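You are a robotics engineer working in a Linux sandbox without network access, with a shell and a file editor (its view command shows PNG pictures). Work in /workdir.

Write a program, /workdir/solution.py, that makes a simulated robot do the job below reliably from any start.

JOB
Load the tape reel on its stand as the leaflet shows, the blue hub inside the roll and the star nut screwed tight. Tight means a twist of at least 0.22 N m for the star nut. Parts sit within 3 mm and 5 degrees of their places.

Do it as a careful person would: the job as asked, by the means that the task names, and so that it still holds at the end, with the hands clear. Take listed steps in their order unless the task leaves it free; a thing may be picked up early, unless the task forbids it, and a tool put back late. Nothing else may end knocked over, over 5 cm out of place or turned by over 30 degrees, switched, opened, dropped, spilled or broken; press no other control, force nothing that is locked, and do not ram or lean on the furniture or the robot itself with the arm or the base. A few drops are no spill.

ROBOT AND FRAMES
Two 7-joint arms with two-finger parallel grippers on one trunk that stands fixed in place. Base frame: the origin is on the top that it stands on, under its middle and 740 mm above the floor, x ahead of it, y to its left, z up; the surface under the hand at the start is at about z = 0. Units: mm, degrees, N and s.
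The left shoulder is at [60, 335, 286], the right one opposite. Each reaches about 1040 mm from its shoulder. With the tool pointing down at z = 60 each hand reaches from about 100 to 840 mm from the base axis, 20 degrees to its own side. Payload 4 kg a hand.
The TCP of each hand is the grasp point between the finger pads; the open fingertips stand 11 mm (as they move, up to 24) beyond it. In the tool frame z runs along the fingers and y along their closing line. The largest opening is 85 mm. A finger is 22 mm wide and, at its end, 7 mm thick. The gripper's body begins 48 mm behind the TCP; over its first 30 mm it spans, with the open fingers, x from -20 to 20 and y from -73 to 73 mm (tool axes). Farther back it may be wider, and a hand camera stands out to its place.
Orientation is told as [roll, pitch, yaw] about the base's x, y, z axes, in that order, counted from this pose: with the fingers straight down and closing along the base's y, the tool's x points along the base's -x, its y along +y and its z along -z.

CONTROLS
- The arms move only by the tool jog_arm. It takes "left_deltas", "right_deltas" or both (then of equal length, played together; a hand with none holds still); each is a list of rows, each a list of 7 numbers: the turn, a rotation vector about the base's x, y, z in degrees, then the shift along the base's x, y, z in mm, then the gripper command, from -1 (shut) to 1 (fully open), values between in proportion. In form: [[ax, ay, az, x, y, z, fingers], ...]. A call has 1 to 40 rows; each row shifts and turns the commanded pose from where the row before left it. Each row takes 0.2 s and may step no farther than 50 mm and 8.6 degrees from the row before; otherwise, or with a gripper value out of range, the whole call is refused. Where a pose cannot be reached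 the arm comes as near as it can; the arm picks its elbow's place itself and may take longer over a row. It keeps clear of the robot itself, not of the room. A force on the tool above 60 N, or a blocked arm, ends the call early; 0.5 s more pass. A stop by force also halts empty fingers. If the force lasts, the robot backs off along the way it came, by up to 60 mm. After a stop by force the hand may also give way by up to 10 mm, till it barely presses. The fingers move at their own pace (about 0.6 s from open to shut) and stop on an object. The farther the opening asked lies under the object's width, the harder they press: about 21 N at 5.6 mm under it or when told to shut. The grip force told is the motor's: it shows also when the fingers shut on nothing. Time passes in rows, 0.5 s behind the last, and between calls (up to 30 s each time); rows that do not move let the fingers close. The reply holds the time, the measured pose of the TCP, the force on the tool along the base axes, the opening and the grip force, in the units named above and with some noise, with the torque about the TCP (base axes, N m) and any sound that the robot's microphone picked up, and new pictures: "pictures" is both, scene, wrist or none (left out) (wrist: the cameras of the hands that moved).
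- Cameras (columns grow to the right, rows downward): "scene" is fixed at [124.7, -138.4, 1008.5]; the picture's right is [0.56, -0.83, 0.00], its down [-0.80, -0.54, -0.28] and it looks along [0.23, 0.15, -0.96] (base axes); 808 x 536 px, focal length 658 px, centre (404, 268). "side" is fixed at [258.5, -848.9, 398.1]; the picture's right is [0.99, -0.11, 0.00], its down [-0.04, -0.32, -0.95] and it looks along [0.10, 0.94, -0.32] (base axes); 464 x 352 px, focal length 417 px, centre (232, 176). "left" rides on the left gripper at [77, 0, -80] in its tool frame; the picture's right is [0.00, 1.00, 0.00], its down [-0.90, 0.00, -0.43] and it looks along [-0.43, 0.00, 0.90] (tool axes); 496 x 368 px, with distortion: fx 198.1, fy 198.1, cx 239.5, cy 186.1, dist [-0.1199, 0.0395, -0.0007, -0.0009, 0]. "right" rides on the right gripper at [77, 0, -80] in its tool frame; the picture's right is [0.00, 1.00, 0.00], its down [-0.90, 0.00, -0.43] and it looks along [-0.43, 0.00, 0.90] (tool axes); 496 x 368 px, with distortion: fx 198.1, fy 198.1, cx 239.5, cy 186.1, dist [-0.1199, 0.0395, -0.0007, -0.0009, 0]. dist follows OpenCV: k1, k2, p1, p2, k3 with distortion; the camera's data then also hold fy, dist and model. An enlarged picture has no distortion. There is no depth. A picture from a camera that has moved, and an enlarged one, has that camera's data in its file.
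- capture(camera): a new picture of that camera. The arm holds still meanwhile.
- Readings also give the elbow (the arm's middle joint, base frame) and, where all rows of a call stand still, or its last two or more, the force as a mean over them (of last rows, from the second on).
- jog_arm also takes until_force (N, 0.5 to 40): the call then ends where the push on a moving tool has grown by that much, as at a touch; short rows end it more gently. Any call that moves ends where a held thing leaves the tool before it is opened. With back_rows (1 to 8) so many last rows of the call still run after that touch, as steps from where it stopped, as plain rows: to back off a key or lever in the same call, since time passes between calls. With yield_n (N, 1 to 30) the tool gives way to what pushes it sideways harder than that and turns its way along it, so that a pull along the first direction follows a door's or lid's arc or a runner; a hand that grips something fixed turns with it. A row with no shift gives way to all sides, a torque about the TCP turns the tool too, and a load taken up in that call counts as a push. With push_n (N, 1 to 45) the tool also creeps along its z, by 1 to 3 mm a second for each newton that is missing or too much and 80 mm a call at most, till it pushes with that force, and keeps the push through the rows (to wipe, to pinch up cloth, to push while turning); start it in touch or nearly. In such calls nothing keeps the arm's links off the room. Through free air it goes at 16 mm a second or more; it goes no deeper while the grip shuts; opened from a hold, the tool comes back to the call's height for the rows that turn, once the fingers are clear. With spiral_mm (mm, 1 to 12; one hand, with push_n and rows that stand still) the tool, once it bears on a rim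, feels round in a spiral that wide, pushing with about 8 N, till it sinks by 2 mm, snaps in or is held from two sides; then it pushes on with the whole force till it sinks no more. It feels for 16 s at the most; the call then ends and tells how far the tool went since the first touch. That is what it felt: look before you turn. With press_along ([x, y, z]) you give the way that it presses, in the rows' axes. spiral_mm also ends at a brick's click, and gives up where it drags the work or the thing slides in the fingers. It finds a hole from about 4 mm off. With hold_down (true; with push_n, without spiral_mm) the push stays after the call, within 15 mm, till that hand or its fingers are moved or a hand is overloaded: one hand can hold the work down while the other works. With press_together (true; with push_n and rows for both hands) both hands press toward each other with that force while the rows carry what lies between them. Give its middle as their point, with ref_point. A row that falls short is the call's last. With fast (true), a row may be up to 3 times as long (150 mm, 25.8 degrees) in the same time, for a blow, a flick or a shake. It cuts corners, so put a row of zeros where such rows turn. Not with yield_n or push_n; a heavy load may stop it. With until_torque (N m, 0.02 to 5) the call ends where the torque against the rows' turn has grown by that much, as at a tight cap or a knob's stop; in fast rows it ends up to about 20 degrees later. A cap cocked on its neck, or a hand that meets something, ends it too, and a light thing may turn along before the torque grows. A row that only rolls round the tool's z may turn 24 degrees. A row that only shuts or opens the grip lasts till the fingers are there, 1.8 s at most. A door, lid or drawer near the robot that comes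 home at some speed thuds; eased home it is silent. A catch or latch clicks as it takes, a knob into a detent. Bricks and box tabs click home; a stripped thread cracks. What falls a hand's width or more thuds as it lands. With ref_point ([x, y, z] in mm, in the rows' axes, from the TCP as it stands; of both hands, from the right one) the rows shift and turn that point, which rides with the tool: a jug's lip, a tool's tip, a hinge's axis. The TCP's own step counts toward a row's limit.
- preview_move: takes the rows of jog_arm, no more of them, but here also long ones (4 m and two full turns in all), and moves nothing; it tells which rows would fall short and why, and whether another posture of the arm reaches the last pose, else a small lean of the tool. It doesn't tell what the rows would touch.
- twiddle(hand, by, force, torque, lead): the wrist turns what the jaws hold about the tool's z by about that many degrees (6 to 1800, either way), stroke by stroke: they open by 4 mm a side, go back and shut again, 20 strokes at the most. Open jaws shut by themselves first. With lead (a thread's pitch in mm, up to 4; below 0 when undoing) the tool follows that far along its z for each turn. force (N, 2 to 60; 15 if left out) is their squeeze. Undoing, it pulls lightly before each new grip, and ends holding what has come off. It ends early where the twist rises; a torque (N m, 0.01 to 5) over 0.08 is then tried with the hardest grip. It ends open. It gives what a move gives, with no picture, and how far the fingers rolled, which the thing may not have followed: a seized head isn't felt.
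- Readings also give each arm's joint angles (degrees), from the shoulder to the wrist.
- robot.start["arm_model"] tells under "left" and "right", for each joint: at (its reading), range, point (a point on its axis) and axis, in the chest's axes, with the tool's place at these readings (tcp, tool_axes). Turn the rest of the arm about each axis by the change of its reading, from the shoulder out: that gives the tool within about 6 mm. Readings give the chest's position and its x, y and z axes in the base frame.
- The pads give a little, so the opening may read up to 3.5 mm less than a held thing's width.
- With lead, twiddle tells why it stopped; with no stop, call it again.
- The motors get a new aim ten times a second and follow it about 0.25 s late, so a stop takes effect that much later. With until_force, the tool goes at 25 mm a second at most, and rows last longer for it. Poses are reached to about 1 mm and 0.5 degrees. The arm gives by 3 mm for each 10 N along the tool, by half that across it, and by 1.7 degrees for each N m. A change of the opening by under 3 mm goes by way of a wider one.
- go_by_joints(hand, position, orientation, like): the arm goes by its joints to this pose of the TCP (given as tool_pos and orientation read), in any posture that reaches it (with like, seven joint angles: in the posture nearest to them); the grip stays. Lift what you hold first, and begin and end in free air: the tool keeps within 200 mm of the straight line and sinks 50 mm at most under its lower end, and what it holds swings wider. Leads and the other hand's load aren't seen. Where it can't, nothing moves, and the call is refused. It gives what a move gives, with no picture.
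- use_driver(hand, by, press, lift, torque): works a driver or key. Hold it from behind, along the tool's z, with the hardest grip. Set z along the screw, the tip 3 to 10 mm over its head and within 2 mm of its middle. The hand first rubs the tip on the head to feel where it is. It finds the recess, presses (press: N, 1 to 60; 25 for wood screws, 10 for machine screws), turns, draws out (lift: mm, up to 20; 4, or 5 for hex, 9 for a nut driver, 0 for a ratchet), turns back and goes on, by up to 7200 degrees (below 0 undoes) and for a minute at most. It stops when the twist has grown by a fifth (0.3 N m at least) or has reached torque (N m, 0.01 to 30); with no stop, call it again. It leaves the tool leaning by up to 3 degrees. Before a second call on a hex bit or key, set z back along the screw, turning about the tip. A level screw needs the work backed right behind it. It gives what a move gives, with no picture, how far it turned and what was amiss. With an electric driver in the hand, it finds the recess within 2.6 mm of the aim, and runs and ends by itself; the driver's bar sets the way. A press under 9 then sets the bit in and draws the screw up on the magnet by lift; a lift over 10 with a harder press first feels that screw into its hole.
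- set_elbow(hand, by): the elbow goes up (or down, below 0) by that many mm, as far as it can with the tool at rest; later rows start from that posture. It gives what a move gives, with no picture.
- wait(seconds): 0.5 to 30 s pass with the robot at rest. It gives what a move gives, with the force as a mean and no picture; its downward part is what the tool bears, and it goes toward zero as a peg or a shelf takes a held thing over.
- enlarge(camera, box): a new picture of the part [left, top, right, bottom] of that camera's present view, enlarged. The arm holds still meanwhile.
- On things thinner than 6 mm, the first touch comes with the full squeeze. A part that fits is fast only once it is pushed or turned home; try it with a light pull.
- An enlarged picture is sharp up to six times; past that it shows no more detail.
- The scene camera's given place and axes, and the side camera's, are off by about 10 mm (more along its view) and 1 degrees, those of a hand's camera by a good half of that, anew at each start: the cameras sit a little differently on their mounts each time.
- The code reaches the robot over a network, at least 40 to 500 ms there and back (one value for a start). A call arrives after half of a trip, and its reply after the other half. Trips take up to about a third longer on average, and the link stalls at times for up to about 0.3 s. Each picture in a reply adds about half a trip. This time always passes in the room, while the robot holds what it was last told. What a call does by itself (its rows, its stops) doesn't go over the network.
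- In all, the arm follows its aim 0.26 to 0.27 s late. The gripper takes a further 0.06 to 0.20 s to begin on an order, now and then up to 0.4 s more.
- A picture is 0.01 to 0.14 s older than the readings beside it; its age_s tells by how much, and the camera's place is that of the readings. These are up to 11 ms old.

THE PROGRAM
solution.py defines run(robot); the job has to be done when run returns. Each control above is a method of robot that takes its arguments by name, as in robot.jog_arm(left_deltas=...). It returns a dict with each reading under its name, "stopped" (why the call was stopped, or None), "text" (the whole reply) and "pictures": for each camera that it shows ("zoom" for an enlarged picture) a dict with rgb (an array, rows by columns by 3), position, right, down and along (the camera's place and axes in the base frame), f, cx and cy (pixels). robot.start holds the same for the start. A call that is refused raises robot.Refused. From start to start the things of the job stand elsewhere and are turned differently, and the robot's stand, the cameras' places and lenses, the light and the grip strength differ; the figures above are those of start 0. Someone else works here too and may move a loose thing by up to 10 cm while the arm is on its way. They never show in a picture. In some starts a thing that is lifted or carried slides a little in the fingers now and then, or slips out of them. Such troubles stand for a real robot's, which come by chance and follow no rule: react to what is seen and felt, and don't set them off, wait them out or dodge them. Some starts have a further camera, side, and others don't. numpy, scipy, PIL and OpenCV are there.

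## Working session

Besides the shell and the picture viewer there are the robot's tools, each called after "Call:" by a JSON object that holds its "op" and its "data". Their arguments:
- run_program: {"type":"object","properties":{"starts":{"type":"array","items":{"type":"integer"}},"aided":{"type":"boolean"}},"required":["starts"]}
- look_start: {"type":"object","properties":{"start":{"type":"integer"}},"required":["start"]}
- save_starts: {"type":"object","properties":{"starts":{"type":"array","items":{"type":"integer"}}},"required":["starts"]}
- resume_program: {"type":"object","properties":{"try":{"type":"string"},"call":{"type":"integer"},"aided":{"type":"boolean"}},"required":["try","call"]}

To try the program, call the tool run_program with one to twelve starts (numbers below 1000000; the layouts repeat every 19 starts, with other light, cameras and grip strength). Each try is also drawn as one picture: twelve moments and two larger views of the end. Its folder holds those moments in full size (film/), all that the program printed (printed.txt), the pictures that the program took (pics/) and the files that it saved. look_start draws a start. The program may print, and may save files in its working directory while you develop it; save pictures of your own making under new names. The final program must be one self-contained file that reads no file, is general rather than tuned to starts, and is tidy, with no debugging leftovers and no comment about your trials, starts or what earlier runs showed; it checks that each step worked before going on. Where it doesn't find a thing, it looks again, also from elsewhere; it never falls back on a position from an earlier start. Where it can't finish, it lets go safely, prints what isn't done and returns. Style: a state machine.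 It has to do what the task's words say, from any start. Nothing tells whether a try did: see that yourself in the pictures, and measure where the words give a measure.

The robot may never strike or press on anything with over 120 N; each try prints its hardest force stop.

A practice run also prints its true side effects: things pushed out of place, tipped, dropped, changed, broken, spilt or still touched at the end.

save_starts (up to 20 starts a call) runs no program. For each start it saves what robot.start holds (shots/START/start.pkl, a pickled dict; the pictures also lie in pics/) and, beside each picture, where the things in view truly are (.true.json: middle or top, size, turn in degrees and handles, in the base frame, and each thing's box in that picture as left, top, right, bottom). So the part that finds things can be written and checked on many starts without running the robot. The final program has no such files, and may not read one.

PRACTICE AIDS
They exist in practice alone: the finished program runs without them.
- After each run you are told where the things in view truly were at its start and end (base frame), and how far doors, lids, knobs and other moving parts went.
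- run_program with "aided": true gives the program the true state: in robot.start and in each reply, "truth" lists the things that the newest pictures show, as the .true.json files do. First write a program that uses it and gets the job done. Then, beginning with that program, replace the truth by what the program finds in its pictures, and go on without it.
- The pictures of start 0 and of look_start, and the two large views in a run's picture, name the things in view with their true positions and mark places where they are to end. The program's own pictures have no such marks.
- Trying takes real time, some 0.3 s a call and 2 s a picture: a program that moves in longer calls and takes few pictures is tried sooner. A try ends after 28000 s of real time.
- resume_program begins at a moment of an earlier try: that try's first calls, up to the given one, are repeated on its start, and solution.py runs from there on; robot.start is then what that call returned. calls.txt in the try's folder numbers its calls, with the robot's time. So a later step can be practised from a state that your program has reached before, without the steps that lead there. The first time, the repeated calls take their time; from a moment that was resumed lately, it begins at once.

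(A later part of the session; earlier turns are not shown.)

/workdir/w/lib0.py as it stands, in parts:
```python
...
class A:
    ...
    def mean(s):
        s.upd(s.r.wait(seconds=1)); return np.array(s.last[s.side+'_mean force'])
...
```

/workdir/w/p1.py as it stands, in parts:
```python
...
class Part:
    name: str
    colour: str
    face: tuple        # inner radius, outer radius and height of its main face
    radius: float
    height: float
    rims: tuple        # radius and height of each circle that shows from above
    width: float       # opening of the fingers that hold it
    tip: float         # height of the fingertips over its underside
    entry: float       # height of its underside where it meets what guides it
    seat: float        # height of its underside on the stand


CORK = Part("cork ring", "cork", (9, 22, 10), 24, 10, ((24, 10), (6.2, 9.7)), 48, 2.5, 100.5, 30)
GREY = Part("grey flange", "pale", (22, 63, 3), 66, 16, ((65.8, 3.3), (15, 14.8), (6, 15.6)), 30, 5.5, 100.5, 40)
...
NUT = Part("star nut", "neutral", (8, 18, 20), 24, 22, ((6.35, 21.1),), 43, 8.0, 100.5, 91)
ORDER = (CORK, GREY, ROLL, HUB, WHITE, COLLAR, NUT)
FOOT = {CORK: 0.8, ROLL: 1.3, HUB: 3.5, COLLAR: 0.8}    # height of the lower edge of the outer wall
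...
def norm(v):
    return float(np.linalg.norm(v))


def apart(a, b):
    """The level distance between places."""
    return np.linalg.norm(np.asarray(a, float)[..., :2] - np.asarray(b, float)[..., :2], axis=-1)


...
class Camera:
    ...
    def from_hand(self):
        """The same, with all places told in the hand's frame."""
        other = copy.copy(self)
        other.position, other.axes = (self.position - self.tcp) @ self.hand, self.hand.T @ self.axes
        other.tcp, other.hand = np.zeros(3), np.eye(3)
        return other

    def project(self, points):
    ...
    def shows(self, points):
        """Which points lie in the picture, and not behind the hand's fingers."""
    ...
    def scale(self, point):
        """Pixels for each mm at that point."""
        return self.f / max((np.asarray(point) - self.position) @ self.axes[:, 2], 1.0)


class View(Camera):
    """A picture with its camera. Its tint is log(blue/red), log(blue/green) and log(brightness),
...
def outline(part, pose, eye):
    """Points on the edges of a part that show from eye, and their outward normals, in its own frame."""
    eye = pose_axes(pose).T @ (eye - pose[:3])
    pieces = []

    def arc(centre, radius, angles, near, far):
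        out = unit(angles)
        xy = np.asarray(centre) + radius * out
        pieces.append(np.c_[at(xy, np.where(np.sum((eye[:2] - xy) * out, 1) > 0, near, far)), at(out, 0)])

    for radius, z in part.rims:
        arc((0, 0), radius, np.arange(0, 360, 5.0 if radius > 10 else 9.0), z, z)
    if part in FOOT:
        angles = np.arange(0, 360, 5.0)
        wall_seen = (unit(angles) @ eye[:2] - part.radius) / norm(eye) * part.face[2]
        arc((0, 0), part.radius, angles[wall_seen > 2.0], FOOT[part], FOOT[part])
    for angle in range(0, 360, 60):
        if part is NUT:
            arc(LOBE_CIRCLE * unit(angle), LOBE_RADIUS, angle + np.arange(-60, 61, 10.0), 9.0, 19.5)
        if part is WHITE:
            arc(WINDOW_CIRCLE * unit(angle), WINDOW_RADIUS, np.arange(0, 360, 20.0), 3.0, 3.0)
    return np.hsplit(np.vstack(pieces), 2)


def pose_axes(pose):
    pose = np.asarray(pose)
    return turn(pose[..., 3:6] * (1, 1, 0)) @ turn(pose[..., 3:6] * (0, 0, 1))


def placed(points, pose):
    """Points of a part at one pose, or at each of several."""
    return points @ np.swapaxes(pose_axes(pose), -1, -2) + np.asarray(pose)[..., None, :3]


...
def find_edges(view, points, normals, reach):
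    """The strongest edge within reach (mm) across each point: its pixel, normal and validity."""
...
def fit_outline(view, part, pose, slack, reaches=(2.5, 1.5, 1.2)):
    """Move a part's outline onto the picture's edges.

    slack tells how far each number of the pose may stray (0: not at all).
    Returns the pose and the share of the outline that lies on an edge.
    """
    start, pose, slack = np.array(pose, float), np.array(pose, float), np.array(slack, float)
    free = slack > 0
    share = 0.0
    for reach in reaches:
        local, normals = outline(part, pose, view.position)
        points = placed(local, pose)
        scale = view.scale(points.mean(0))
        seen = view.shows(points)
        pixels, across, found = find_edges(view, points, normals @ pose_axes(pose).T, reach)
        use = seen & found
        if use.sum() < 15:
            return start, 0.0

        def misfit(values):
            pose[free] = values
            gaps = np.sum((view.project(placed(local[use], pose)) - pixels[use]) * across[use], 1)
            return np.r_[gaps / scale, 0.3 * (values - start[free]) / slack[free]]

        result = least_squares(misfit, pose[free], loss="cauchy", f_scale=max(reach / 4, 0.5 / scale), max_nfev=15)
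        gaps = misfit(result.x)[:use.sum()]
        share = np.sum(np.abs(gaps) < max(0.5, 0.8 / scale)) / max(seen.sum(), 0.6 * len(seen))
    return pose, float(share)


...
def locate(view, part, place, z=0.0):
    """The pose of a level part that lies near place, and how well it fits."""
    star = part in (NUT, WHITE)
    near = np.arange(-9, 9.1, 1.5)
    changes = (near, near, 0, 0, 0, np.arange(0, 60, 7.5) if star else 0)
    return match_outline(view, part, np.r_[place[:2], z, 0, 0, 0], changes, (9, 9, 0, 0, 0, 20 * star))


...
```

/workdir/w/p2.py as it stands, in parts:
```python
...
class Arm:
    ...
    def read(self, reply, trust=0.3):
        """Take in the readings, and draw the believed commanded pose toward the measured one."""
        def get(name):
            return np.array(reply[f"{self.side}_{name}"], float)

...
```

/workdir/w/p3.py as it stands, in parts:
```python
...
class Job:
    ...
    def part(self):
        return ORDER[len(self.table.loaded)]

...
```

View /workdir/w/t.png

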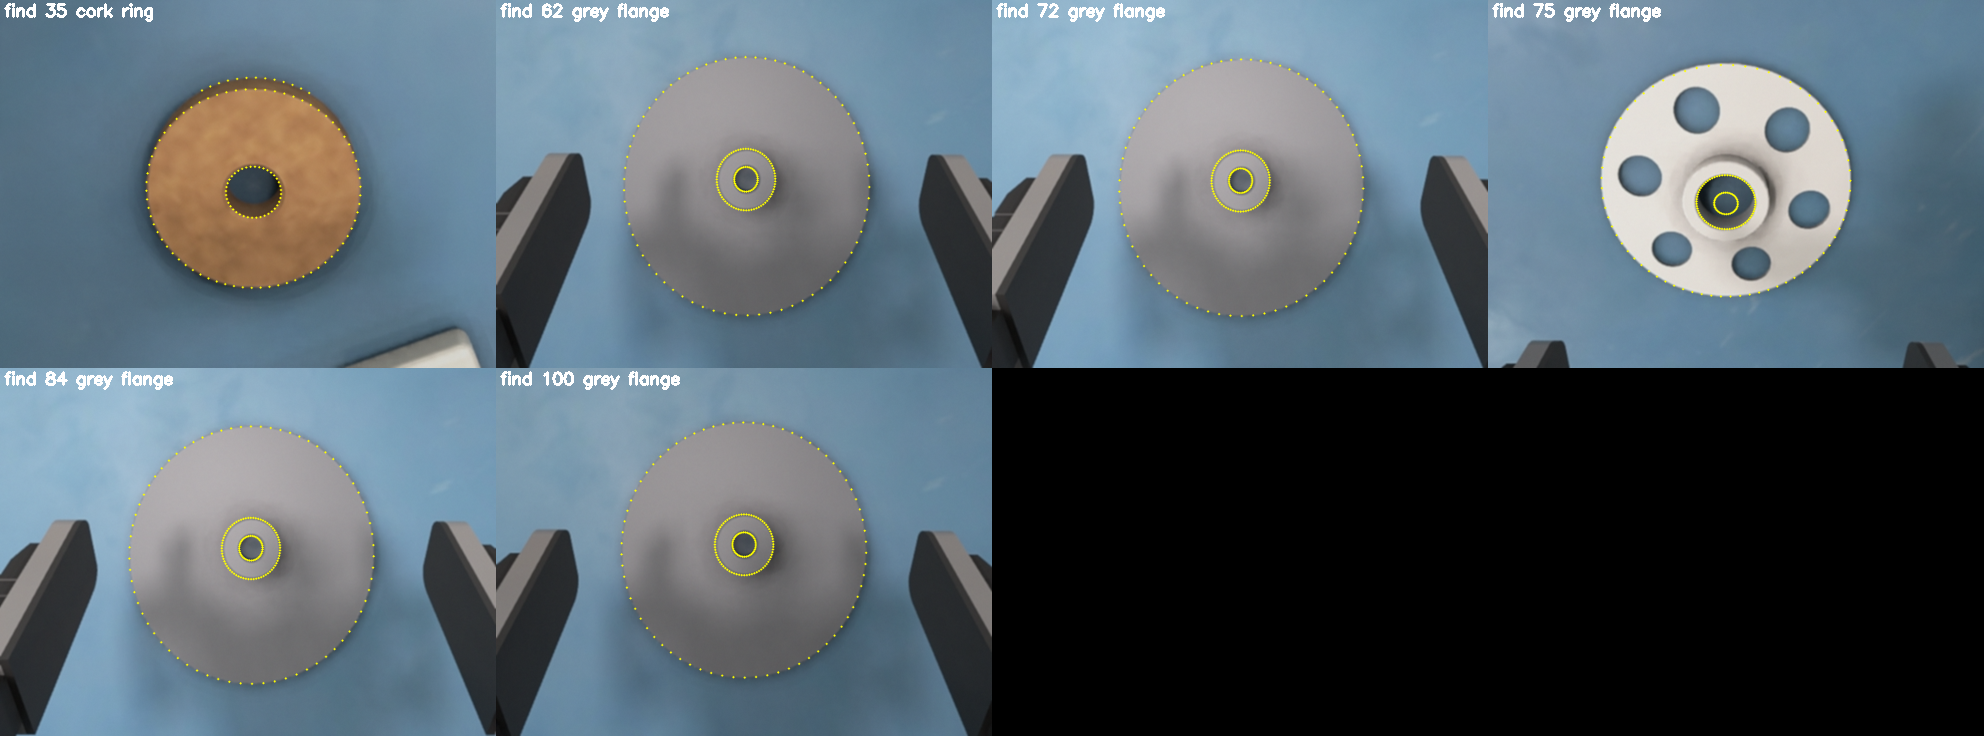

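```bash
cd /workdir; for s in 1 2; do echo "#### $s"; grep -v -e '== ' -e twiddle -e ' plan ' -e 'stop stopped' runs/016_start$s/printed.txt | cut -c1-210; done
```

```text
#### 1
[17 44s] calibrated right [ 5.32  0.39 -0.84 -0.08  0.09  0.42] [331.48 190.36  89.69] 0.11 [-0.37  0.46 -0.04] [0.18 0.15 0.09]
[18 46s] elbow [ 290.8 -113.4  565.1]
[19 48s]    -> [ 225.9 -108.1  596.4]
[33 78s] calibrated left [-0.68  0.55 -1.42  0.23 -0.12  0.12] [331.46 190.46  89.96] 0.13 [-0.55  0.49  0.27] [0.21 0.13 0.15]
[33 78s] places {'white ': array([ 157., -134.]), 'tape r': array([370., 349.]), 'blue h': array([208., 385.]), 'cork r': array([305.,  64.]), 'star n': array([363., -38.]), 'thrust': array([403.,  52.])}
[36 85s] found [304.17  64.21   0.     0.     0.     0.  ] 1.0 [([305.0, 64.0, 5.0], 22.0, 0)]
[40 91s] low [304.4   64.26   0.     0.     0.     0.  ] 0.97 [([305.0, 64.0, 5.0], 22.0, 0)]
[45 96s] grip [  -0.13   -0.05  -23.97    0.     -0.   -117.25] 0.98 47.7
[48 101s] hold steady [0.3  0.12 0.   0.   0.   0.  ] 0.88 slid [ 1.24  0.1  -1.16 -0.18 -0.65  0.  ] 0.92 [([331.0, 189.0, 113.0], 21.0, 0)] [330.31 189.27 107.5 ]
[50 103s] at entry [ 0.42 -0.61  4.2 ]
[53 112s] bears at 29.899933080416943 [0.06 0.11] [-0.5 -0.3 -0.1] [0.01 0.03 0.  ]
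[59 118s] verify [0.4  0.09 0.   0.   0.   0.  ] 0.93 [([332.0, 190.0, 35.0], 21.0, 0)] free [-0.26  1.35 -1.95 12.    6.27  0.  ]
[61 121s] lead 1.2999999523162842 [460.46 526.46]
[64 126s] found [461.29 529.84   0.     0.     0.     0.  ] 0.76 [([462.0, 529.0, 8.0], -108.0, 0)]
[68 132s] low [462.9  530.46   0.     0.     0.     0.  ] 0.09 [([457.0, 453.0, 8.0], -109.0, 0)]
grasp: the grey flange is no longer where it was
[77 142s] found [457.4  453.87   0.     0.     0.     0.  ] 0.8 [([457.0, 453.0, 8.0], -109.0, 0)]
[81 149s] low [456.51 453.75   0.     0.     0.     0.  ] 0.88 [([457.0, 453.0, 8.0], -109.0, 0)]
[87 155s] grip [  -1.64    0.18  -28.87    0.     -0.   -196.92] 0.88 29.6
[92 163s] hold steady [ 0.17 -0.09  0.    0.    0.    0.  ] 0.81 slid [ 0.19 -0.07 -0.03  0.34  0.07  0.  ] 0.8 [([333.0, 191.0, 117.0], -109.0, 0)] [332.02 191.36 108.9 ]
[96 167s] at entry [-0.03 -0.65  3.9 ]
[99 175s] bears at 40.29987571973233 [-0.49 -0.39] [ 0.6  1.4 -0.6] [ 0.03  0.03 -0.02]
[105 181s] verify [ 0.03 -0.19  0.    0.    0.    0.  ] 0.94 [([332.0, 190.0, 48.0], -109.0, 0)] free [ 0.02 -0.19  0.01  0.01 -0.15  0.  ]
[108 184s] found [369.76 344.86   0.     0.     0.     0.  ] 0.98 [([370.0, 344.0, 10.0], -115.0, 0)]
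[112 190s] low [369.66 344.77   0.     0.     0.     0.  ] 0.99 [([370.0, 344.0, 10.0], -115.0, 0)]
[117 195s] grip [   0.19   -0.03  -25.17    0.     -0.   -182.19] 0.98 52.6
[120 200s] hold steady [-0.02  0.16  0.    0.    0.    0.  ] 0.97 slid [ 0.45  0.22 -0.44  0.27 -0.76  0.  ] 1.0 [([332.0, 190.0, 119.0], -114.0, 0)] [330.86 190.51 108.9 ]
[123 205s] at entry [-0.58  0.04  4.8 ]
[124 208s] bears at 43.000267225265915 [-0.28 -0.21] [-1.  -0.7  0.5] [-0.01  0.01 -0.01]
[130 214s] verify [0.23 0.   0.   0.   0.   0.  ] 0.99 [([332.0, 190.0, 53.0], -114.0, 0)] free [ 0.05  0.02 -0.59  0.14 -0.11  0.  ]
[133 218s] found [208.83 383.34   0.     0.     0.     0.  ] 0.81 [([209.0, 383.0, 17.0], -179.0, 0)]
[137 223s] low [208.99 383.11   0.     0.     0.     0.  ] 0.88 [([209.0, 383.0, 17.0], -179.0, 0)]
[142 228s] grip [ -15.73    0.14  -46.45    0.     22.   -198.69] 0.82 29.2
[142 228s] spot [340. 410.]
[146 235s] set down at -0.09602134089012537
[153 243s] found [339.66 410.44   0.     0.     0.     0.  ] 0.85 [([340.0, 410.0, 17.0], -178.0, 0)]
[157 249s] low [340.21 410.41   0.     0.     0.     0.  ] 0.85 [([340.0, 410.0, 17.0], -178.0, 0)]
[163 255s] grip [   0.5    -0.12  -45.77    0.     -0.   -195.48] 0.79 29.2
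[168 262s] hold steady [-0.01  0.1   0.    0.    0.    0.  ] 0.91 slid [-0.22  0.11 -0.04  0.02  0.51  0.  ] 0.86 [([332.0, 190.0, 126.0], -178.0, 0)] [332.14 190.47 109.7 ]
[170 265s] at entry [-0.41  0.5   3.8 ]
[173 272s] bears at 42.90000000000002 [0.31 0.02] [ 0.8 -0.3 -0.8] [ 0.04 -0.03  0.03]
[179 278s] verify [0.25 0.14 0.   0.   0.   0.  ] 0.84 [([332.0, 190.0, 60.0], -179.0, 0)] free [ 0.94  0.57  1.68  0.44 -0.23  0.  ]
[186 297s] found [ 154.4  -129.4     0.      0.      0.     17.12] 1.0 [([155.0, -130.0, 8.0], -103.0, 0)]
[187 302s] elbow [ 175.5 -287.5  689.2]
[188 304s]    -> [ 159.4 -277.7  689. ]
[191 307s] low [ 154.08 -129.52    0.      0.      0.     17.07] 0.95 [([155.0, -130.0, 8.0], -103.0, 0)]
[196 316s] grip [  -4.89   -0.28  -28.95    0.     10.   -228.01] 0.88 42.8
[201 326s] hold steady [-0.15  0.18  0.    0.    0.    0.  ] 0.82 slid [-0.16  0.2   0.09  0.01 -0.27  0.08] 0.84 [([332.0, 189.0, 117.0], -102.0, 0)] [331.26 189.39 109.3 ]
[203 331s] at entry [-0.41 -0.2   4.17]
[206 337s] bears at 62.97414748550135 [ 0.94 -0.12] [-0.4  0.6  0.1] [-0.02 -0.06  0.  ]
[211 342s] elbow [ 267.5 -103.8  575.9]
[212 344s]    -> [211.6 -80.1 591.1]
[213 344s] verify [ 0.91 -0.44  0.    0.    0.   17.12] 0.97 [([333.0, 190.0, 71.0], -103.0, 0)] free [ 0.93 -0.42  0.12 -0.12  0.01 17.12]
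[216 349s] found [398.51  52.32   0.     0.     0.     0.  ] 1.0 [([399.0, 52.0, 6.0], 32.0, 0)]
[220 355s] low [398.41  52.58   0.     0.     0.     0.  ] 0.97 [([399.0, 52.0, 6.0], 32.0, 0)]
[229 364s] grip [  -0.27    0.13  -23.46    0.     -0.   -238.7 ] 0.94 44.0
[234 370s] hold steady [-0.51 -0.2   0.    0.    0.    0.  ] 0.71 slid [-0.81 -0.17  0.36 -0.01  1.9   0.  ] 0.81 [([333.0, 192.0, 115.0], 32.0, 0)] [331.9  191.67 109.1 ]
[235 372s] at entry [-0.25  0.43  3.9 ]
[238 378s] bears at 79.09866689949263 [0.17 0.56] [ 0.  -1.4 -0.2] [ 0.01  0.   -0.03]
[244 384s] verify [-0.07  0.27  0.    0.    0.    0.  ] 0.88 [([332.0, 190.0, 85.0], 31.0, 0)] free [2.36 3.46 6.72 6.63 0.06 0.  ]
[247 387s] found [361.9  -35.58   0.     0.     0.    55.55] 0.97 [([362.0, -36.0, 11.0], -64.0, 0)]
[251 393s] low [362.15 -35.43   0.     0.     0.    -4.33] 0.96 [([362.0, -36.0, 11.0], -64.0, 0)]
[256 399s] grip [   1.16    0.01  -29.35    0.     -0.   -240.39] 0.97 43.8
[261 407s] hold steady [-0.36  0.03  0.    0.    0.    0.  ] 0.87 slid [ 1.2  -0.1  -1.23  0.01 -2.8   0.18] 0.93 [([332.0, 191.0, 120.0], 3.0, 1)] [332.07 190.86 109.01]
[263 409s] at entry [-0.37 -0.19  3.71]
[274 476s] elbow [269.2 -89.8 561.7]
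[275 478s]    -> [255.4 -87.5 566.8]
[279 504s] elbow [265.7 -89.6 564.3]
[280 505s]    -> [253.1 -86.4 565.9]
[288 557s] elbow [267.7 -92.  562. ]
[289 558s]    -> [250.9 -83.9 566.5]
[297 610s] elbow [266.5 -88.7 562.5]
[298 611s]    -> [252.9 -86.1 566.9]
[301 627s] twist 1816.0 [-0.01  0.04 -0.06] stopped in row 4 (right hand): the torque grew by the amount asked; the commanded pose is now the measured one 43.2 281.5
[307 633s] verify [-0.02  0.24  0.    0.    0.   40.31] 0.97 [([332.0, 190.0, 101.0], -19.0, 0)] free [-0.1  -0.25 -0.66 -0.73  0.33 40.31]
The reel is loaded and the star nut is tight.
#### 2
[17 48s] calibrated right [-1.17  4.29  4.87  0.25  0.28 -0.62] [460.18 -17.35  -0.11] 0.09 [0.11 0.61 0.28] [0.1  0.11 0.21]
[18 51s] elbow [ 277.3 -274.   641. ]
[19 53s]    -> [ 237.6 -234.9  654.6]
[33 83s] calibrated left [-2.36 -3.79 -1.14  0.04  0.35 -0.39] [460.13 -17.13   0.08] 0.1 [0.17 0.81 0.41] [0.11 0.24 0.16]
[33 83s] places {'grey f': array([ 166., -101.]), 'white ': array([ 820., -131.]), 'tape r': array([235.,  85.]), 'blue h': array([697., 109.]), 'cork r': array([314., -79.]), 'star n': array([412.,  77.]), 'th
[40 101s] found [311.32 -78.25   0.     0.     0.     0.  ] 0.97 [([311.0, -79.0, 5.0], -166.0, 0)]
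[44 108s] low [310.92 -78.15   0.     0.     0.     0.  ] 0.98 [([311.0, -79.0, 5.0], -166.0, 0)]
[49 114s] grip [  -0.08   -0.14  -24.38    0.     -0.   -225.39] 0.96 47.7
[54 120s] hold steady [0.05 0.06 0.   0.   0.   0.  ] 0.95 slid [ 1.04  0.05 -1.17 -0.13 -1.13  0.  ] 0.91 [([460.0, -18.0, 115.0], -166.0, 0)] [459.92 -17.68 109.6 ]
[55 122s] at entry [-0.45 -0.4   4.2 ]
[56 124s] mouth [ 0.05 -0.5  -1.7 ]
[57 132s] circled None [ 0.13 -0.16 -5.2 ] [-2.4 -1.6  0.1]
[59 134s] bears at 87.59984497864532 [ 0.09 -0.  ] [-1.3  0.2  0.7] [0.01 0.   0.  ]
[62 147s] bears at 29.89975357477671 [ 0.13 -0.46] [-1.1 -0.1 -1.3] [-0.03  0.02  0.  ]
[67 154s] elbow [ 302.  -233.3  616.6]
[68 156s]    -> [ 280.2 -214.3  620.3]
[69 156s] verify [ 0.54 -0.18  0.    0.    0.    0.  ] 0.92 [([460.0, -18.0, 35.0], -166.0, 0)] free [-0.41 -1.26 -1.96 -9.89  8.91  0.  ]
[72 160s] found [164.99 -99.54   0.     0.     0.     0.  ] 0.89 [([165.0, -100.0, 8.0], 161.0, 0)]
[76 167s] low [164.6  -99.95   0.     0.     0.     0.  ] 0.82 [([165.0, -100.0, 8.0], 161.0, 0)]
[81 172s] grip [  -1.1     0.02  -29.77    0.      4.   -245.79] 0.87 29.7
[86 181s] hold steady [ 0.55 -0.13  0.    0.    0.    0.  ] 0.77 slid [ 0.12 -0.11  0.81 -0.21 -0.04  0.  ] 0.85 [([461.0, -19.0, 118.0], 161.0, 0)] [460.7  -18.68 110.1 ]
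[87 182s] at entry [-0.26  0.04  3.64]
[90 191s] bears at 40.03888172902394 [-0.21 -0.18] [-0.9 -0.8  0.5] [-0.02 -0.03  0.  ]
[96 198s] verify [0.07 0.4  0.   0.   0.   0.  ] 0.82 [([460.0, -18.0, 48.0], 161.0, 0)] free [ 0.06  0.51  0.26  0.07 -0.16  0.  ]
[103 213s] found [234.45  87.22   0.     0.     0.     0.  ] 1.0 [([234.0, 86.0, 10.0], 157.0, 0)]
[107 220s] low [234.49  87.38   0.     0.     0.     0.  ] 1.0 [([234.0, 86.0, 10.0], 157.0, 0)]
[112 226s] grip [   0.26   -0.29  -25.31    0.     -0.   -125.37] 0.99 53.2
[117 234s] hold steady [-0.21  0.15  0.    0.    0.    0.  ] 0.69 slid [ 0.38  0.2   0.17  0.09 -1.3   0.  ] 1.0 [([459.0, -18.0, 119.0], 157.0, 1)] [459.09 -16.4  109.  ]
[119 238s] at entry [-0.2  -0.08  2.87]
[121 243s] bears at 42.168052674701215 [ 0.4  -0.48] [0.2 0.9 0.9] [ 0.01  0.   -0.03]
[126 250s] elbow [308.5 219.4 609.5]
[127 251s]    -> [295.7 207.  611.7]
[128 251s] verify [-0.15  0.02  0.    0.    0.    0.  ] 1.0 [([460.0, -18.0, 53.0], 157.0, 0)] free [-0.23  0.12 -0.3   0.05  0.04  0.  ]
[131 255s] found [694.02 108.18   0.     0.     0.     0.  ] 0.93 [([694.0, 108.0, 17.0], 117.0, 0)]
[135 261s] low [694.22 108.32   0.     0.     0.     0.  ] 0.89 [([694.0, 108.0, 17.0], 117.0, 0)]
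[140 267s] grip [  -0.57    0.12  -46.81    0.     -0.   -160.48] 0.95 29.2
[145 275s] hold steady [ 0.34 -0.13  0.    0.    0.    0.  ] 0.87 slid [ 0.23 -0.15  0.06 -0.02  0.16  0.  ] 0.89 [([460.0, -17.0, 127.0], 117.0, 0)] [460.42 -17.35 109.9 ]
[148 279s] at entry [-0.22 -0.34  4.5 ]
[151 287s] bears at 42.899340214603605 [ 0.21 -0.39] [-0.1 -0.1 -0.4] [-0.02 -0.05  0.  ]
[157 293s] verify [ 0.12 -0.36  0.    0.    0.    0.  ] 0.89 [([460.0, -18.0, 60.0], 117.0, 0)] free [ 0.69 -0.44  1.67  0.15  0.16  0.  ]
[164 310s] found [ 813.01 -132.99    0.      0.      0.     -3.23] 0.98 [([813.0, -134.0, 8.0], 177.0, 0)]
[168 319s] low [ 812.52 -132.97    0.      0.      0.     56.72] 0.92 [([813.0, -134.0, 8.0], 177.0, 0)]
[173 327s] grip [   8.26    0.01  -28.95    0.    -18.   -138.  ] 0.85 42.9
[173 327s] spot [ 700. -140.]
[177 335s] set down at -0.10392972741178852
[184 344s] found [ 699.93 -140.18    0.      0.      0.     -2.95] 0.98 [([700.0, -141.0, 8.0], 177.0, 0)]
[188 351s] low [ 699.55 -139.95    0.      0.      0.     -2.95] 0.86 [([700.0, -141.0, 8.0], 177.0, 0)]
[194 360s] grip [   0.46   -0.18  -26.98    0.     -0.   -139.7 ] 0.9 42.8
[199 369s] hold steady [0.38 0.18 0.   0.   0.   0.  ] 0.89 slid [ 0.3   0.19  0.17  0.24 -0.08  0.25] 0.9 [([460.0, -18.0, 117.0], 177.0, 0)] [460.63 -17.25 109.5 ]
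[201 374s] at entry [-0.19 -0.19  3.5 ]
[204 381s] bears at 63.298400772503896 [0.35 0.27] [-0.5  0.1  0.8] [0.05 0.04 0.02]
[210 388s] verify [ 0.72  0.52  0.    0.    0.   -2.7 ] 0.92 [([461.0, -17.0, 71.0], 177.0, 0)] free [ 0.69  0.51 -0.09  0.11 -0.17 -2.7 ]
[213 393s] found [634.65 -30.35   0.     0.     0.     0.  ] 0.85 [([634.0, -31.0, 6.0], -51.0, 0)]
[217 399s] low [634.5  -30.38   0.     0.     0.     0.  ] 0.95 [([634.0, -31.0, 6.0], -51.0, 0)]
[222 405s] grip [   0.51    0.01  -24.38    0.     -0.   -207.77] 0.81 43.2
[227 413s] hold steady [ 0.06 -0.03  0.    0.    0.    0.  ] 0.7 slid [-0.94 -0.05  1.25 -0.32  1.17  0.  ] 0.67 [([460.0, -18.0, 116.0], -51.0, 0)] [459.49 -17.19 109.8 ]
[228 414s] at entry [0.26 0.02 4.4 ]
[231 422s] bears at 79.10143855407163 [-0.28 -0.29] [-0.1 -0.7  0.6] [0.01 0.02 0.  ]
[237 428s] verify [ 0.51 -0.3   0.    0.    0.    0.  ] 0.7 [([460.0, -18.0, 85.0], -51.0, 0)] free [-0.08 -0.29 -2.04  0.38 -1.56  0.  ]
[240 432s] found [409.64  76.69   0.     0.     0.   -10.8 ] 0.98 [([410.0, 76.0, 11.0], 49.0, 0)]
[241 435s] elbow [ 311.5 -187.9  594.3]
[242 436s]    -> [ 276.  -158.8  606.7]
[245 440s] low [409.73  76.44   0.     0.     0.   -11.21] 0.97 [([410.0, 76.0, 11.0], 49.0, 0)]
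[250 446s] grip [   0.21   -0.19  -30.28    0.     -0.   -300.26] 0.94 43.9
[253 451s] hold steady [ 0.46 -0.05  0.    0.    0.    0.  ] 0.8 slid [ 1.21 -0.15 -0.28 -0.94 -2.4   0.17] 0.87 [([460.0, -18.0, 120.0], 38.0, 1)] [460.2  -17.27 109.3 ]
[254 453s] at entry [0.34 0.11 3.7 ]
[259 481s] elbow [ 306.5 -229.   611.8]
[260 482s]    -> [ 291.7 -210.   619.6]
[266 522s] elbow [ 304.3 -229.6  613.3]
[267 523s]    -> [ 286.7 -211.5  616.6]
[271 549s] elbow [ 306.3 -229.5  610.1]
[272 550s]    -> [ 289.3 -208.3  617.6]
[282 616s] elbow [ 308.4 -228.   611.2]
[283 618s]    -> [ 292.1 -210.5  616.5]
[287 645s] elbow [ 308.  -228.5  609. ]
[288 646s]    -> [ 288.6 -203.8  617.5]
[293 675s] twist 1817.0 [ 0.02 -0.01 -0.08] stopped in row 3 (right hand): the torque grew by the amount asked; the commanded pose is now the measured one 43.6 257.7
[299 681s] verify [-0.32  0.42  0.    0.    0.   16.31] 0.83 [([460.0, -18.0, 101.0], 17.0, 0)] free [-0.39 -0.2  -0.93 -0.91 -0.04 16.31]
The reel is loaded and the star nut is tight.
```

```bash
cd /workdir; python - <<'E'
import re
s=open('w/p1.py').read()
s=s.replace("rims: tuple        # radius and height of each circle that shows from above","rims: tuple        # radius, height and number of points (few, if faint) of each circle seen from above")
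old=s[s.index('CORK = Part('):s.index('ORDER = (')]
new='''CORK = Part("cork ring", "cork", (9, 22, 10), 24, 10, ((24, 10, 72), (6.2, 9.7, 40)), 48, 2.5, 100.5, 30)
GREY = Part("grey flange", "pale", (22, 63, 3), 66, 16,
            ((65.8, 3.3, 72), (15, 14.8, 18), (6, 15.6, 48)), 30, 5.5, 100.5, 40)
ROLL = Part("tape roll", "red", (43, 54, 20), 56, 20,
            ((56, 19.2, 72), (41, 20.3, 72), (37.9, 20.3, 72)), 53, 5.0, 47, 43)
HUB = Part("blue hub", "blue", (17, 35, 20), 37.5, 34,
           ((37.2, 20.5, 72), (15, 33.5, 24), (6.1, 34, 40)), 30, 22.5, 87, 43)
WHITE = Part("white flange", "pale", (59, 64, 3), 66, 16,
             ((66, 3.5, 72), (22, 15.7, 24), (15.1, 16.2, 72)), 44, 5.5, 77, 63)
COLLAR = Part("thrust collar", "pale", (9, 20, 12), 22, 12, ((22, 11.9, 72), (6.15, 11.8, 40)), 44, 2.5, 100.5, 79)
NUT = Part("star nut", "neutral", (8, 18, 20), 24, 22, ((6.35, 21.1, 40),), 43, 8.0, 100.5, 91)
'''
s=s.replace(old,new)
s=s.replace('''    for radius, z in part.rims:
        arc((0, 0), radius, np.arange(0, 360, 5.0 if radius > 10 else 9.0), z, z)''','''    for radius, z, count in part.rims:
        arc((0, 0), radius, np.arange(count) * 360 / count, z, z)''')
open('w/p1.py','w').write(s)
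E
cat > w/refit.py <<'E'
import sys,pickle,glob
exec(open('/workdir/w/p1.py').read())
np.set_printoptions(precision=2,suppress=True,linewidth=220)
PN={p.name:p for p in ORDER}
import collections
R=collections.defaultdict(list)
for f in sorted(glob.glob('/workdir/runs/%s*/kept.pkl'%sys.argv[1])):
    for q in pickle.load(open(f,'rb')):
        if q['tag']=='calib': continue
        p=PN[q['part']]
        if len(sys.argv)>2 and not any(a in p.name for a in sys.argv[2:]): continue
        v=View(q['pic'],q['mount'],q['gap']); v.spindle=q.get('spindle')
        if q['hand']:
            v=v.from_hand(); pose,sh=fit_outline(v,p,q['pose'],(8,1,6,1,15,5*(p in (NUT,WHITE))))
        else: pose,sh=locate(v,p,q['pose'],q['pose'][2])
        R[p.name,q['tag']].append((round(sh,2),round(norm((pose-q['pose'])[:3]),1)))
for k in sorted(R): print(k,R[k])
E
python w/refit.py 016 grey hub white
```

```text
('blue hub', 'find') [(0.85, 0.0), (0.87, 0.0), (0.95, 0.0), (0.95, 0.0)]
('blue hub', 'grip') [(0.8, 0.0), (0.73, 0.0), (0.97, 0.0), (0.85, 0.0)]
('blue hub', 'hold') [(0.84, 0.2), (0.85, 0.0), (0.87, 0.0)]
('blue hub', 'low') [(0.87, 0.1), (0.84, 0.0), (0.91, 0.0), (0.94, 0.0)]
('blue hub', 'verify') [(0.89, 0.2), (0.75, 0.1), (0.69, 0.0)]
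('grey flange', 'find') [(0.93, 0.0), (0.91, 0.0), (0.72, 0.1), (0.73, 0.1), (0.55, 0.7), (0.74, 0.1), (0.78, 0.1), (0.96, 0.1), (0.95, 0.0)]
('grey flange', 'grip') [(0.85, 0.1), (0.89, 0.1), (1.0, 0.1)]
('grey flange', 'hold') [(0.7, 0.1), (0.84, 0.2), (0.75, 0.0)]
('grey flange', 'low') [(0.1, 10.0), (0.91, 0.0), (0.91, 0.1), (0.97, 0.1)]
('grey flange', 'verify') [(0.95, 0.1), (0.94, 0.0), (0.97, 0.1)]
('white flange', 'find') [(1.0, 0.0), (0.99, 0.0), (0.99, 0.0), (1.0, 0.0)]
('white flange', 'grip') [(0.9, 0.0), (0.91, 0.0), (0.94, 0.0), (0.95, 0.0)]
('white flange', 'hold') [(0.8, 0.1), (0.89, 0.0), (0.87, 0.0)]
('white flange', 'low') [(0.97, 0.0), (0.96, 0.0), (0.94, 0.0), (0.96, 0.0)]
('white flange', 'verify') [(0.97, 0.0), (0.95, 0.0), (0.94, 0.0)]
```

```bash
cd /workdir; cat > w/rim.py <<'E'
import sys,pickle,glob
exec(open('/workdir/w/p1.py').read())
np.set_printoptions(precision=2,suppress=True,linewidth=250)
PN={p.name:p for p in ORDER}
K=pickle.load(open(f'/workdir/runs/{sys.argv[1]}/kept.pkl','rb'))
for q in K:
    if str(q['n']) not in sys.argv[2:]: continue
    p=PN[q['part']]; v=View(q['pic'],q['mount'],q['gap']); v.spindle=q.get('spindle')
    if q['hand']: v=v.from_hand()
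    pose,sh=fit_outline(v,p,q['pose'],(5,5,0,0,0,0))
    L,N=outline(p,pose,v.position); P=placed(L,pose); sc=v.scale(P.mean(0))
    px,ac,fd=find_edges(v,P,N@pose_axes(pose).T,1.2)
    sg=np.sign(np.sum((v.project(P+0.1*N@pose_axes(pose).T)-v.project(P))*ac,1))
    g=np.sum((px-v.project(P))*ac,1)/sc*sg; g[~fd]=np.nan; g[~v.shows(P)]=9
    print(q['n'],q['tag'],p.name,sh,'scale',sc)
    i=0
    for r,z,c in p.rims: print(r,z,np.round(g[i:i+c:2],1)); i+=c
    print('rest',np.round(g[i::2],1))
E
python w/rim.py 016_start18 62 84; python w/rim.py 016_start8 181 231;  python w/rim.py 016_start2 227 237
```

```text
62 find grey flange 0.717391304347826 scale 1.9046477337754002
65.8 3.3 [-0.1 -0.1  0.  -0.1 -0.2 -0.  -0.  -0.2 -0.1 -0.   0.  -0.1 -0.2  0.1 -0.  -0.1 -0.1 -0.  -0.1  0.1  0.1 -0.1  0.1  0.   0.   0.   0.   0.   0.   0.1  0.   0.1  0.1  0.   0.1 -0. ]
15 14.8 [-1.2  0.3  nan -1.3 -1.1 -0.7 -0.5 -0.6 -0.9]
6 15.6 [0.6 0.5 0.4 0.3 0.3 0.3 0.2 0.3 0.3 0.3 0.3 0.3 0.5 0.6 0.9 1.  1.1 1.1 1.  1.  1.  1.  0.9 0.8]
rest []
84 find grey flange 0.7318840579710145 scale 1.896814064805182
65.8 3.3 [-0.  -0.2 -0.1 -0.1 -0.1 -0.1 -0.  -0.1 -0.1  0.   0.   0.1 -0.2 -0.1  0.1 -0.1  0.  -0.2 -0.  -0.2 -0.   0.   0.1  0.1  0.   0.1  0.   0.   0.1  0.   0.1  0.1 -0.1  0.   0.   0. ]
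15 14.8 [-1.2 -1.3  0.1 -1.2 -1.  -0.7 -0.4 -0.6 -0.9]
6 15.6 [0.6 0.4 0.3 0.3 0.4 0.3 0.3 0.3 0.2 0.1 0.1 0.1 0.3 0.4 0.6 0.7 0.8 0.7 0.8 0.9 1.  0.9 0.9 0.8]
rest []
181 verify blue hub 0.6759259259259259 scale 3.623709509971311
37.2 20.5 [0.9 1.  1.  0.9 0.9 0.8 0.7 0.6 0.6 0.5 0.5 0.5 0.4 0.4 0.3 0.2 0.2 0.2 0.2 0.1 0.1 0.1 0.1 0.1 0.1 0.2 0.2 0.2 0.3 0.4 0.5 0.5 0.7 0.7 0.8 0.5]
15 33.5 [ 0.  -0.1 -0.1  9.   9.  -0.  -0.1 -0.2 -0.1 -0.1 -0.  -0. ]
6.1 34 [9. 9. 9. 9. 9. 9. 9. 9. 9. 9. 9. 9. 9. 9. 9. 9. 9. 9. 9. 9.]
rest [ 0.7  0.1 -0.3 -0.5 -0.5 -0.3  0.1  0.7  nan]
231 hold thrust collar 0.7586206896551724 scale 4.825039081481113
22 11.9 [ 9.   9.   0.  -0.5 -0.4 -0.2 -0.1 -0.   0.   0.  -0.1 -0.2 -0.3  0.3 -0.4  9.   9.   9.   9.  -0.3 -0.2 -0.1 -0.   0.1  0.1  0.1  0.2  0.1  0.1 -0.1 -0.2 -0.3  9.   9.   9.   9. ]
6.15 11.8 [ 0.7  0.4  0.6  0.8  0.8  0.8  0.8  0.5  0.3  0.1 -0.1 -0.   0.3  0.9  0.9  0.9  0.8  0.8  0.8  0.8]
rest [-0.3  0.  -0.1  0.2  0.3  0.3  0.3  0.4  0.3  0.1  0.  -0.1]
227 hold thrust collar 0.6578947368421053 scale 4.859028904025131
22 11.9 [-0.5 -0.5 -0.1 -0.1  0.  -0.1 -0.1 -0.1 -0.3 -0.2  9.   9.   9.   9.   9.  -0.2 -0.1 -0.1 -0.   0.   0.1  0.1  0.1  0.1 -0.  -0.1 -0.2 -0.4  9.   9.   9.   9.   9.  -0.  -0.1  0. ]
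6.15 11.8 [0.4 0.6 0.6 0.6 0.5 0.8 0.9 0.9 0.8 0.8 0.7 0.7 0.7 0.7 0.7 0.7 0.7 0.8 0.7 0.8]
rest [ 0.2  0.1  0.2  0.4  0.2  0.2  0.7 -0.1 -0.2 -0.3 -0.2]
237 verify thrust collar 0.7011494252873564 scale 5.207688929105508
22 11.9 [-0.6 -0.5 -0.4 -0.4 -0.2 -0.2 -0.2 -0.2 -0.1 -0.1 -0.1 -0.1 -0.1 -0.1 -0.1 -0.1 -0.2 -0.2 -0.3 -0.3 -0.4 -0.4 -0.4 -0.4  0.6  0.7 -0.6 -0.7 -0.7 -0.7 -0.7 -0.3 -0.7 -0.7 -0.7 -0.6]
6.15 11.8 [9. 9. 9. 9. 9. 9. 9. 9. 9. 9. 9. 9. 9. 9. 9. 9. 9. 9. 9. 9.]
rest [ 0.4 -0.1  0.   0.2  0.2  0.2  0.1  0.3]
```

```bash
cd /workdir; cat w/e.py; cat w/collect.py | head -50; python - <<'E'
import pickle
K=pickle.load(open('/workdir/w/parts.pkl','rb'))
print(len(K), type(K[0]), K[0].keys() if isinstance(K[0],dict) else len(K[0]))
E
```

```text
exec(open('w/p1.py').read())
import pickle,json,time,collections
np.set_printoptions(precision=2,suppress=True,linewidth=200)
key={CORK:'cork',GREY:'grey',ROLL:'roll',HUB:'hub',WHITE:'white',COLLAR:'collar',NUT:'nut'}
t0=time.time()
S=[(i,pickle.load(open(f'shots/{i}/start.pkl','rb'))['pictures']['scene'],json.load(open(f'shots/{i}/pics/000_scene.true.json'))['things']) for i in range(19)]
for k in (0,2,8,18):
    D=pickle.load(open(f'runs/012_start{k}/data.pkl','rb')); S.append((100+k,D['scene'],D['truth']))
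for i,pic,T in S[:0]:
        v=View(pic); o=''
        for p in ORDER:
            m=find_part(v,p,np.array([450,50.]),600)
            t=[t for t in T if key[p] in t['name']][0]
            o+='%-22s'%(' '.join('%s%.2f'%('!' if apart(xy,t['centre'])>45 else '',s) for s,xy in m) or '--')
        print('%3d'%i,o)
print(time.time()-t0)
PN={p.name:p for p in ORDER}
out,M=pickle.load(open('w/parts.pkl','rb'))
for q in out:
    p=PN[q['name']]; v=View(q['pic'],q['mount'],85); c=np.array(q['truth']['centre'][:2]); t0=time.time()
    pose,share=locate(v,p,c+(5,-6))
    print(q['k'],q['side'],p.name,pose[:2]-c,round(pose[5]%60,1),q['truth']['yaw']%60,round(share,2),round(time.time()-t0,2))

import pickle
np.set_printoptions(precision=2,suppress=True,linewidth=200)
KEY={CORK:'cork',GREY:'grey',ROLL:'roll',HUB:'hub',WHITE:'white',COLLAR:'collar',NUT:'nut'}
def run(robot):
    arms=[Arm(robot,'left'),Arm(robot,'right')]
    D=dict(stand={},parts=[],truth=robot.start['truth'])
    T={t['name']:t for t in robot.start['truth']}
    st=max([s for s in (find_stand(View(robot.start['pictures'][c],on_hand=c!='scene'),np.array([450,50.]),300) for c in ('scene','left','right')) if s is not None],key=lambda s:s[3])
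    def park(a):
        p=np.array([255,a.sign*max(320,a.sign*st[1]+265),PARK_Z]); a.swing_to(p,a.heading(p)+180)
    for a in arms:
        a.move(at(a.position,PARK_Z)); park(a)
    D['scene']=robot.capture(camera='scene')['pictures']['scene']
    D['parked']={a.side:a.look().picture for a in arms}
    for a in arms:
        mid=st[2]+90*round((a.heading(st)+180-st[2])/90)
        a.move(at(st,TRAVEL_Z),mid); S=[]
        for z,dy,lean,off in [(250,0,0,0),(LOOK_Z,-90,0,0),(LOOK_Z,0,0,0),(LOOK_Z,90,0,0),(200,0,20,-30),(170,90,-15,25)]:
            a.move(at(st[:2]+off*unit(mid+dy),z),mid+dy,lean)
            v=a.look_closely(at(st,SOCKET_Z),95)
            s=find_stand(v,st,45,[st[2]-3,st[2],st[2]+3]); 
            if s is None: print('no stand'); continue
            so=find_sockets(v,s); S.append((v,so)); 
            if z==250: st=s
        a.move(at(st,200),mid,0)
        a.mount,st,mis=calibrate(S,st); print(a.side,a.mount,st,mis,[len(s) for v,s in S])
        D['stand'][a.side]=dict(views=[v.picture for v,s in S],st=st,mount=a.mount)
        for p in ORDER:
            t=[t for n,t in T.items() if KEY[p] in n][0]; c=np.array(t['centre'][:2])
            if min(arms,key=lambda b:b.radius(c)) is not a or not 255<a.radius(c)<700: continue
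            try:
                for z,dy in ((LOOK_Z,0),(100,80)):
                    a.move(at(c,LOOK_Z),a.heading(c)+180+dy); a.move(at(c,z+(30 if norm(c-st[:2])<150 and z<130 else 0)))
                    v=a.look_closely(at(c,p.height/2),p.radius*1.15+8)
                    tr=[t for t in a.reply['truth']+robot.wait(seconds=.5)['truth'] if KEY[p] in t['name']]
                    D['parts'].append(dict(name=p.name,side=a.side,pic=v.picture,truth=tr[-1] if tr else t))
                a.move(at(c,LOOK_Z))
            except Trouble as e: print(p.name,e)
            a.move(at(st,LOOK_Z+20),mid)
        print(a.joints)
        a.move(at(st,TRAVEL_Z),mid); park(a)
    pickle.dump(D,open('data.pkl','wb'))
2 <class 'list'> 46
```

```bash
cd /workdir; python - <<'E'
s=open('w/p1.py').read()
s=s.replace("(6, 15.6, 48)","(6.5, 15.6, 48)").replace("(15, 14.8, 18)","(14.6, 15.2, 18)")
s=s.replace("((22, 11.9, 72), (6.15, 11.8, 40))","((21.75, 11.9, 72), (6.55, 11.8, 40))")
s=s.replace("max(0.5, 0.8 / scale))","max(0.65, 0.8 / scale))")
open('w/p1.py','w').write(s)
E
python w/refit.py 016
cat > w/wrong.py <<'E'
import sys,pickle,glob,collections
exec(open('/workdir/w/p1.py').read())
PN={p.name:p for p in ORDER}
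R=collections.defaultdict(list)
Q=[q for f in sorted(glob.glob('/workdir/runs/%s*/kept.pkl'%sys.argv[1])) for q in pickle.load(open(f,'rb')) if q['tag'] in('find','low') and apart(q['truth'][0][0],q['pose'])<4]
for q in Q:
    p=PN[q['part']]; v=View(q['pic'],q['mount'],q['gap'])
    for o in ORDER:
        if abs(o.radius-p.radius)<15: R[p.name,o.name].append(round(locate(v,o,q['pose'])[1],2))
for k in sorted(R): print(k,min(R[k]),max(R[k]))
E
python w/wrong.py 016
```

```text
('blue hub', 'find') [(0.88, 0.0), (0.93, 0.0), (0.96, 0.0), (0.98, 0.0)]
('blue hub', 'grip') [(0.81, 0.0), (0.86, 0.0), (0.98, 0.0), (0.98, 0.0)]
('blue hub', 'hold') [(0.9, 0.2), (0.91, 0.0), (0.88, 0.0)]
('blue hub', 'low') [(0.92, 0.1), (0.9, 0.0), (0.97, 0.0), (0.97, 0.0)]
('blue hub', 'verify') [(0.93, 0.2), (0.95, 0.1), (0.78, 0.0)]
('cork ring', 'find') [(1.0, 0.0), (0.98, 0.0), (0.97, 0.0), (0.98, 0.0), (1.0, 0.0)]
('cork ring', 'grip') [(0.99, 0.0), (0.99, 0.0), (0.98, 0.0), (0.99, 0.0)]
('cork ring', 'hold') [(0.96, 0.0), (0.94, 0.1), (0.92, 0.0), (0.97, 0.0)]
('cork ring', 'low') [(0.98, 0.0), (0.98, 0.0), (0.98, 0.0), (0.0, 0.0), (0.98, 0.0)]
('cork ring', 'verify') [(0.94, 0.0), (0.97, 0.0), (0.92, 0.0), (0.95, 0.0)]
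('grey flange', 'find') [(0.85, 0.1), (0.96, 0.0), (0.95, 0.2), (0.94, 0.3), (0.64, 0.7), (0.95, 0.2), (0.94, 0.2), (0.86, 0.1), (0.88, 0.1)]
('grey flange', 'grip') [(0.83, 0.2), (0.78, 0.2), (0.78, 0.2)]
('grey flange', 'hold') [(0.83, 0.3), (0.76, 0.7), (0.84, 0.3)]
('grey flange', 'low') [(0.0, 0.0), (0.82, 0.1), (0.77, 0.3), (0.81, 0.3)]
('grey flange', 'verify') [(0.99, 0.1), (0.97, 0.1), (0.98, 0.1)]
('star nut', 'find') [(0.97, 0.0), (0.98, 0.0), (0.99, 0.0)]
('star nut', 'grip') [(1.0, 0.0), (0.97, 0.1), (0.97, 0.1)]
('star nut', 'hold') [(0.96, 0.0), (0.87, 0.0), (0.93, 0.1)]
('star nut', 'low') [(0.97, 0.0), (1.0, 0.0), (0.98, 0.0)]
('star nut', 'verify') [(0.97, 0.0), (0.88, 0.0), (0.94, 0.0)]
('tape roll', 'find') [(0.98, 0.0), (1.0, 0.0), (1.0, 0.0), (0.99, 0.0)]
('tape roll', 'grip') [(0.99, 0.0), (0.99, 0.0), (0.91, 0.0), (0.99, 0.0)]
('tape roll', 'hold') [(0.99, 0.0), (1.0, 0.0), (1.0, 0.0)]
('tape roll', 'low') [(0.99, 0.0), (1.0, 0.0), (1.0, 0.0), (0.99, 0.0)]
('tape roll', 'verify') [(0.99, 0.0), (1.0, 0.0), (0.99, 0.0)]
('thrust collar', 'find') [(1.0, 0.0), (1.0, 0.1), (0.95, 0.0)]
('thrust collar', 'grip') [(0.95, 0.1), (1.0, 0.1), (0.94, 0.1)]
('thrust collar', 'hold') [(0.98, 0.3), (0.99, 0.3), (1.0, 0.2)]
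('thrust collar', 'low') [(1.0, 0.1), (1.0, 0.2), (0.86, 0.4)]
('thrust collar', 'verify') [(0.96, 0.1), (0.97, 0.3), (0.96, 0.0)]
('white flange', 'find') [(1.0, 0.0), (1.0, 0.0), (1.0, 0.0), (1.0, 0.0)]
('white flange', 'grip') [(0.93, 0.0), (0.93, 0.0), (0.96, 0.0), (0.95, 0.0)]
('white flange', 'hold') [(0.85, 0.1), (0.91, 0.0), (0.94, 0.0)]
('white flange', 'low') [(0.98, 0.0), (0.97, 0.0), (0.96, 0.0), (0.97, 0.0)]
('white flange', 'verify') [(0.98, 0.0), (0.98, 0.0), (0.95, 0.0)]
('blue hub', 'blue hub') 0.88 0.98
('blue hub', 'cork ring') 0.34 0.48
('blue hub', 'star nut') 0.36 0.55
('cork ring', 'blue hub') 0.17 0.24
('cork ring', 'cork ring') 0.97 1.0
('cork ring', 'star nut') 0.49 0.58
('cork ring', 'thrust collar') 0.35 0.43
('grey flange', 'grey flange') 0.77 0.96
('grey flange', 'tape roll') 0.06 0.17
('grey flange', 'white flange') 0.39 0.52
('star nut', 'blue hub') 0.32 0.38
('star nut', 'cork ring') 0.5 0.62
('star nut', 'star nut') 0.97 1.0
('star nut', 'thrust collar') 0.56 0.67
('tape roll', 'grey flange') 0.18 0.41
('tape roll', 'tape roll') 0.98 1.0
('tape roll', 'white flange') 0.2 0.32
('thrust collar', 'cork ring') 0.52 0.69
('thrust collar', 'star nut') 0.46 0.59
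('thrust collar', 'thrust collar') 0.86 1.0
('white flange', 'grey flange') 0.65 0.8
('white flange', 'tape roll') 0.16 0.26
('white flange', 'white flange') 0.96 1.0
```

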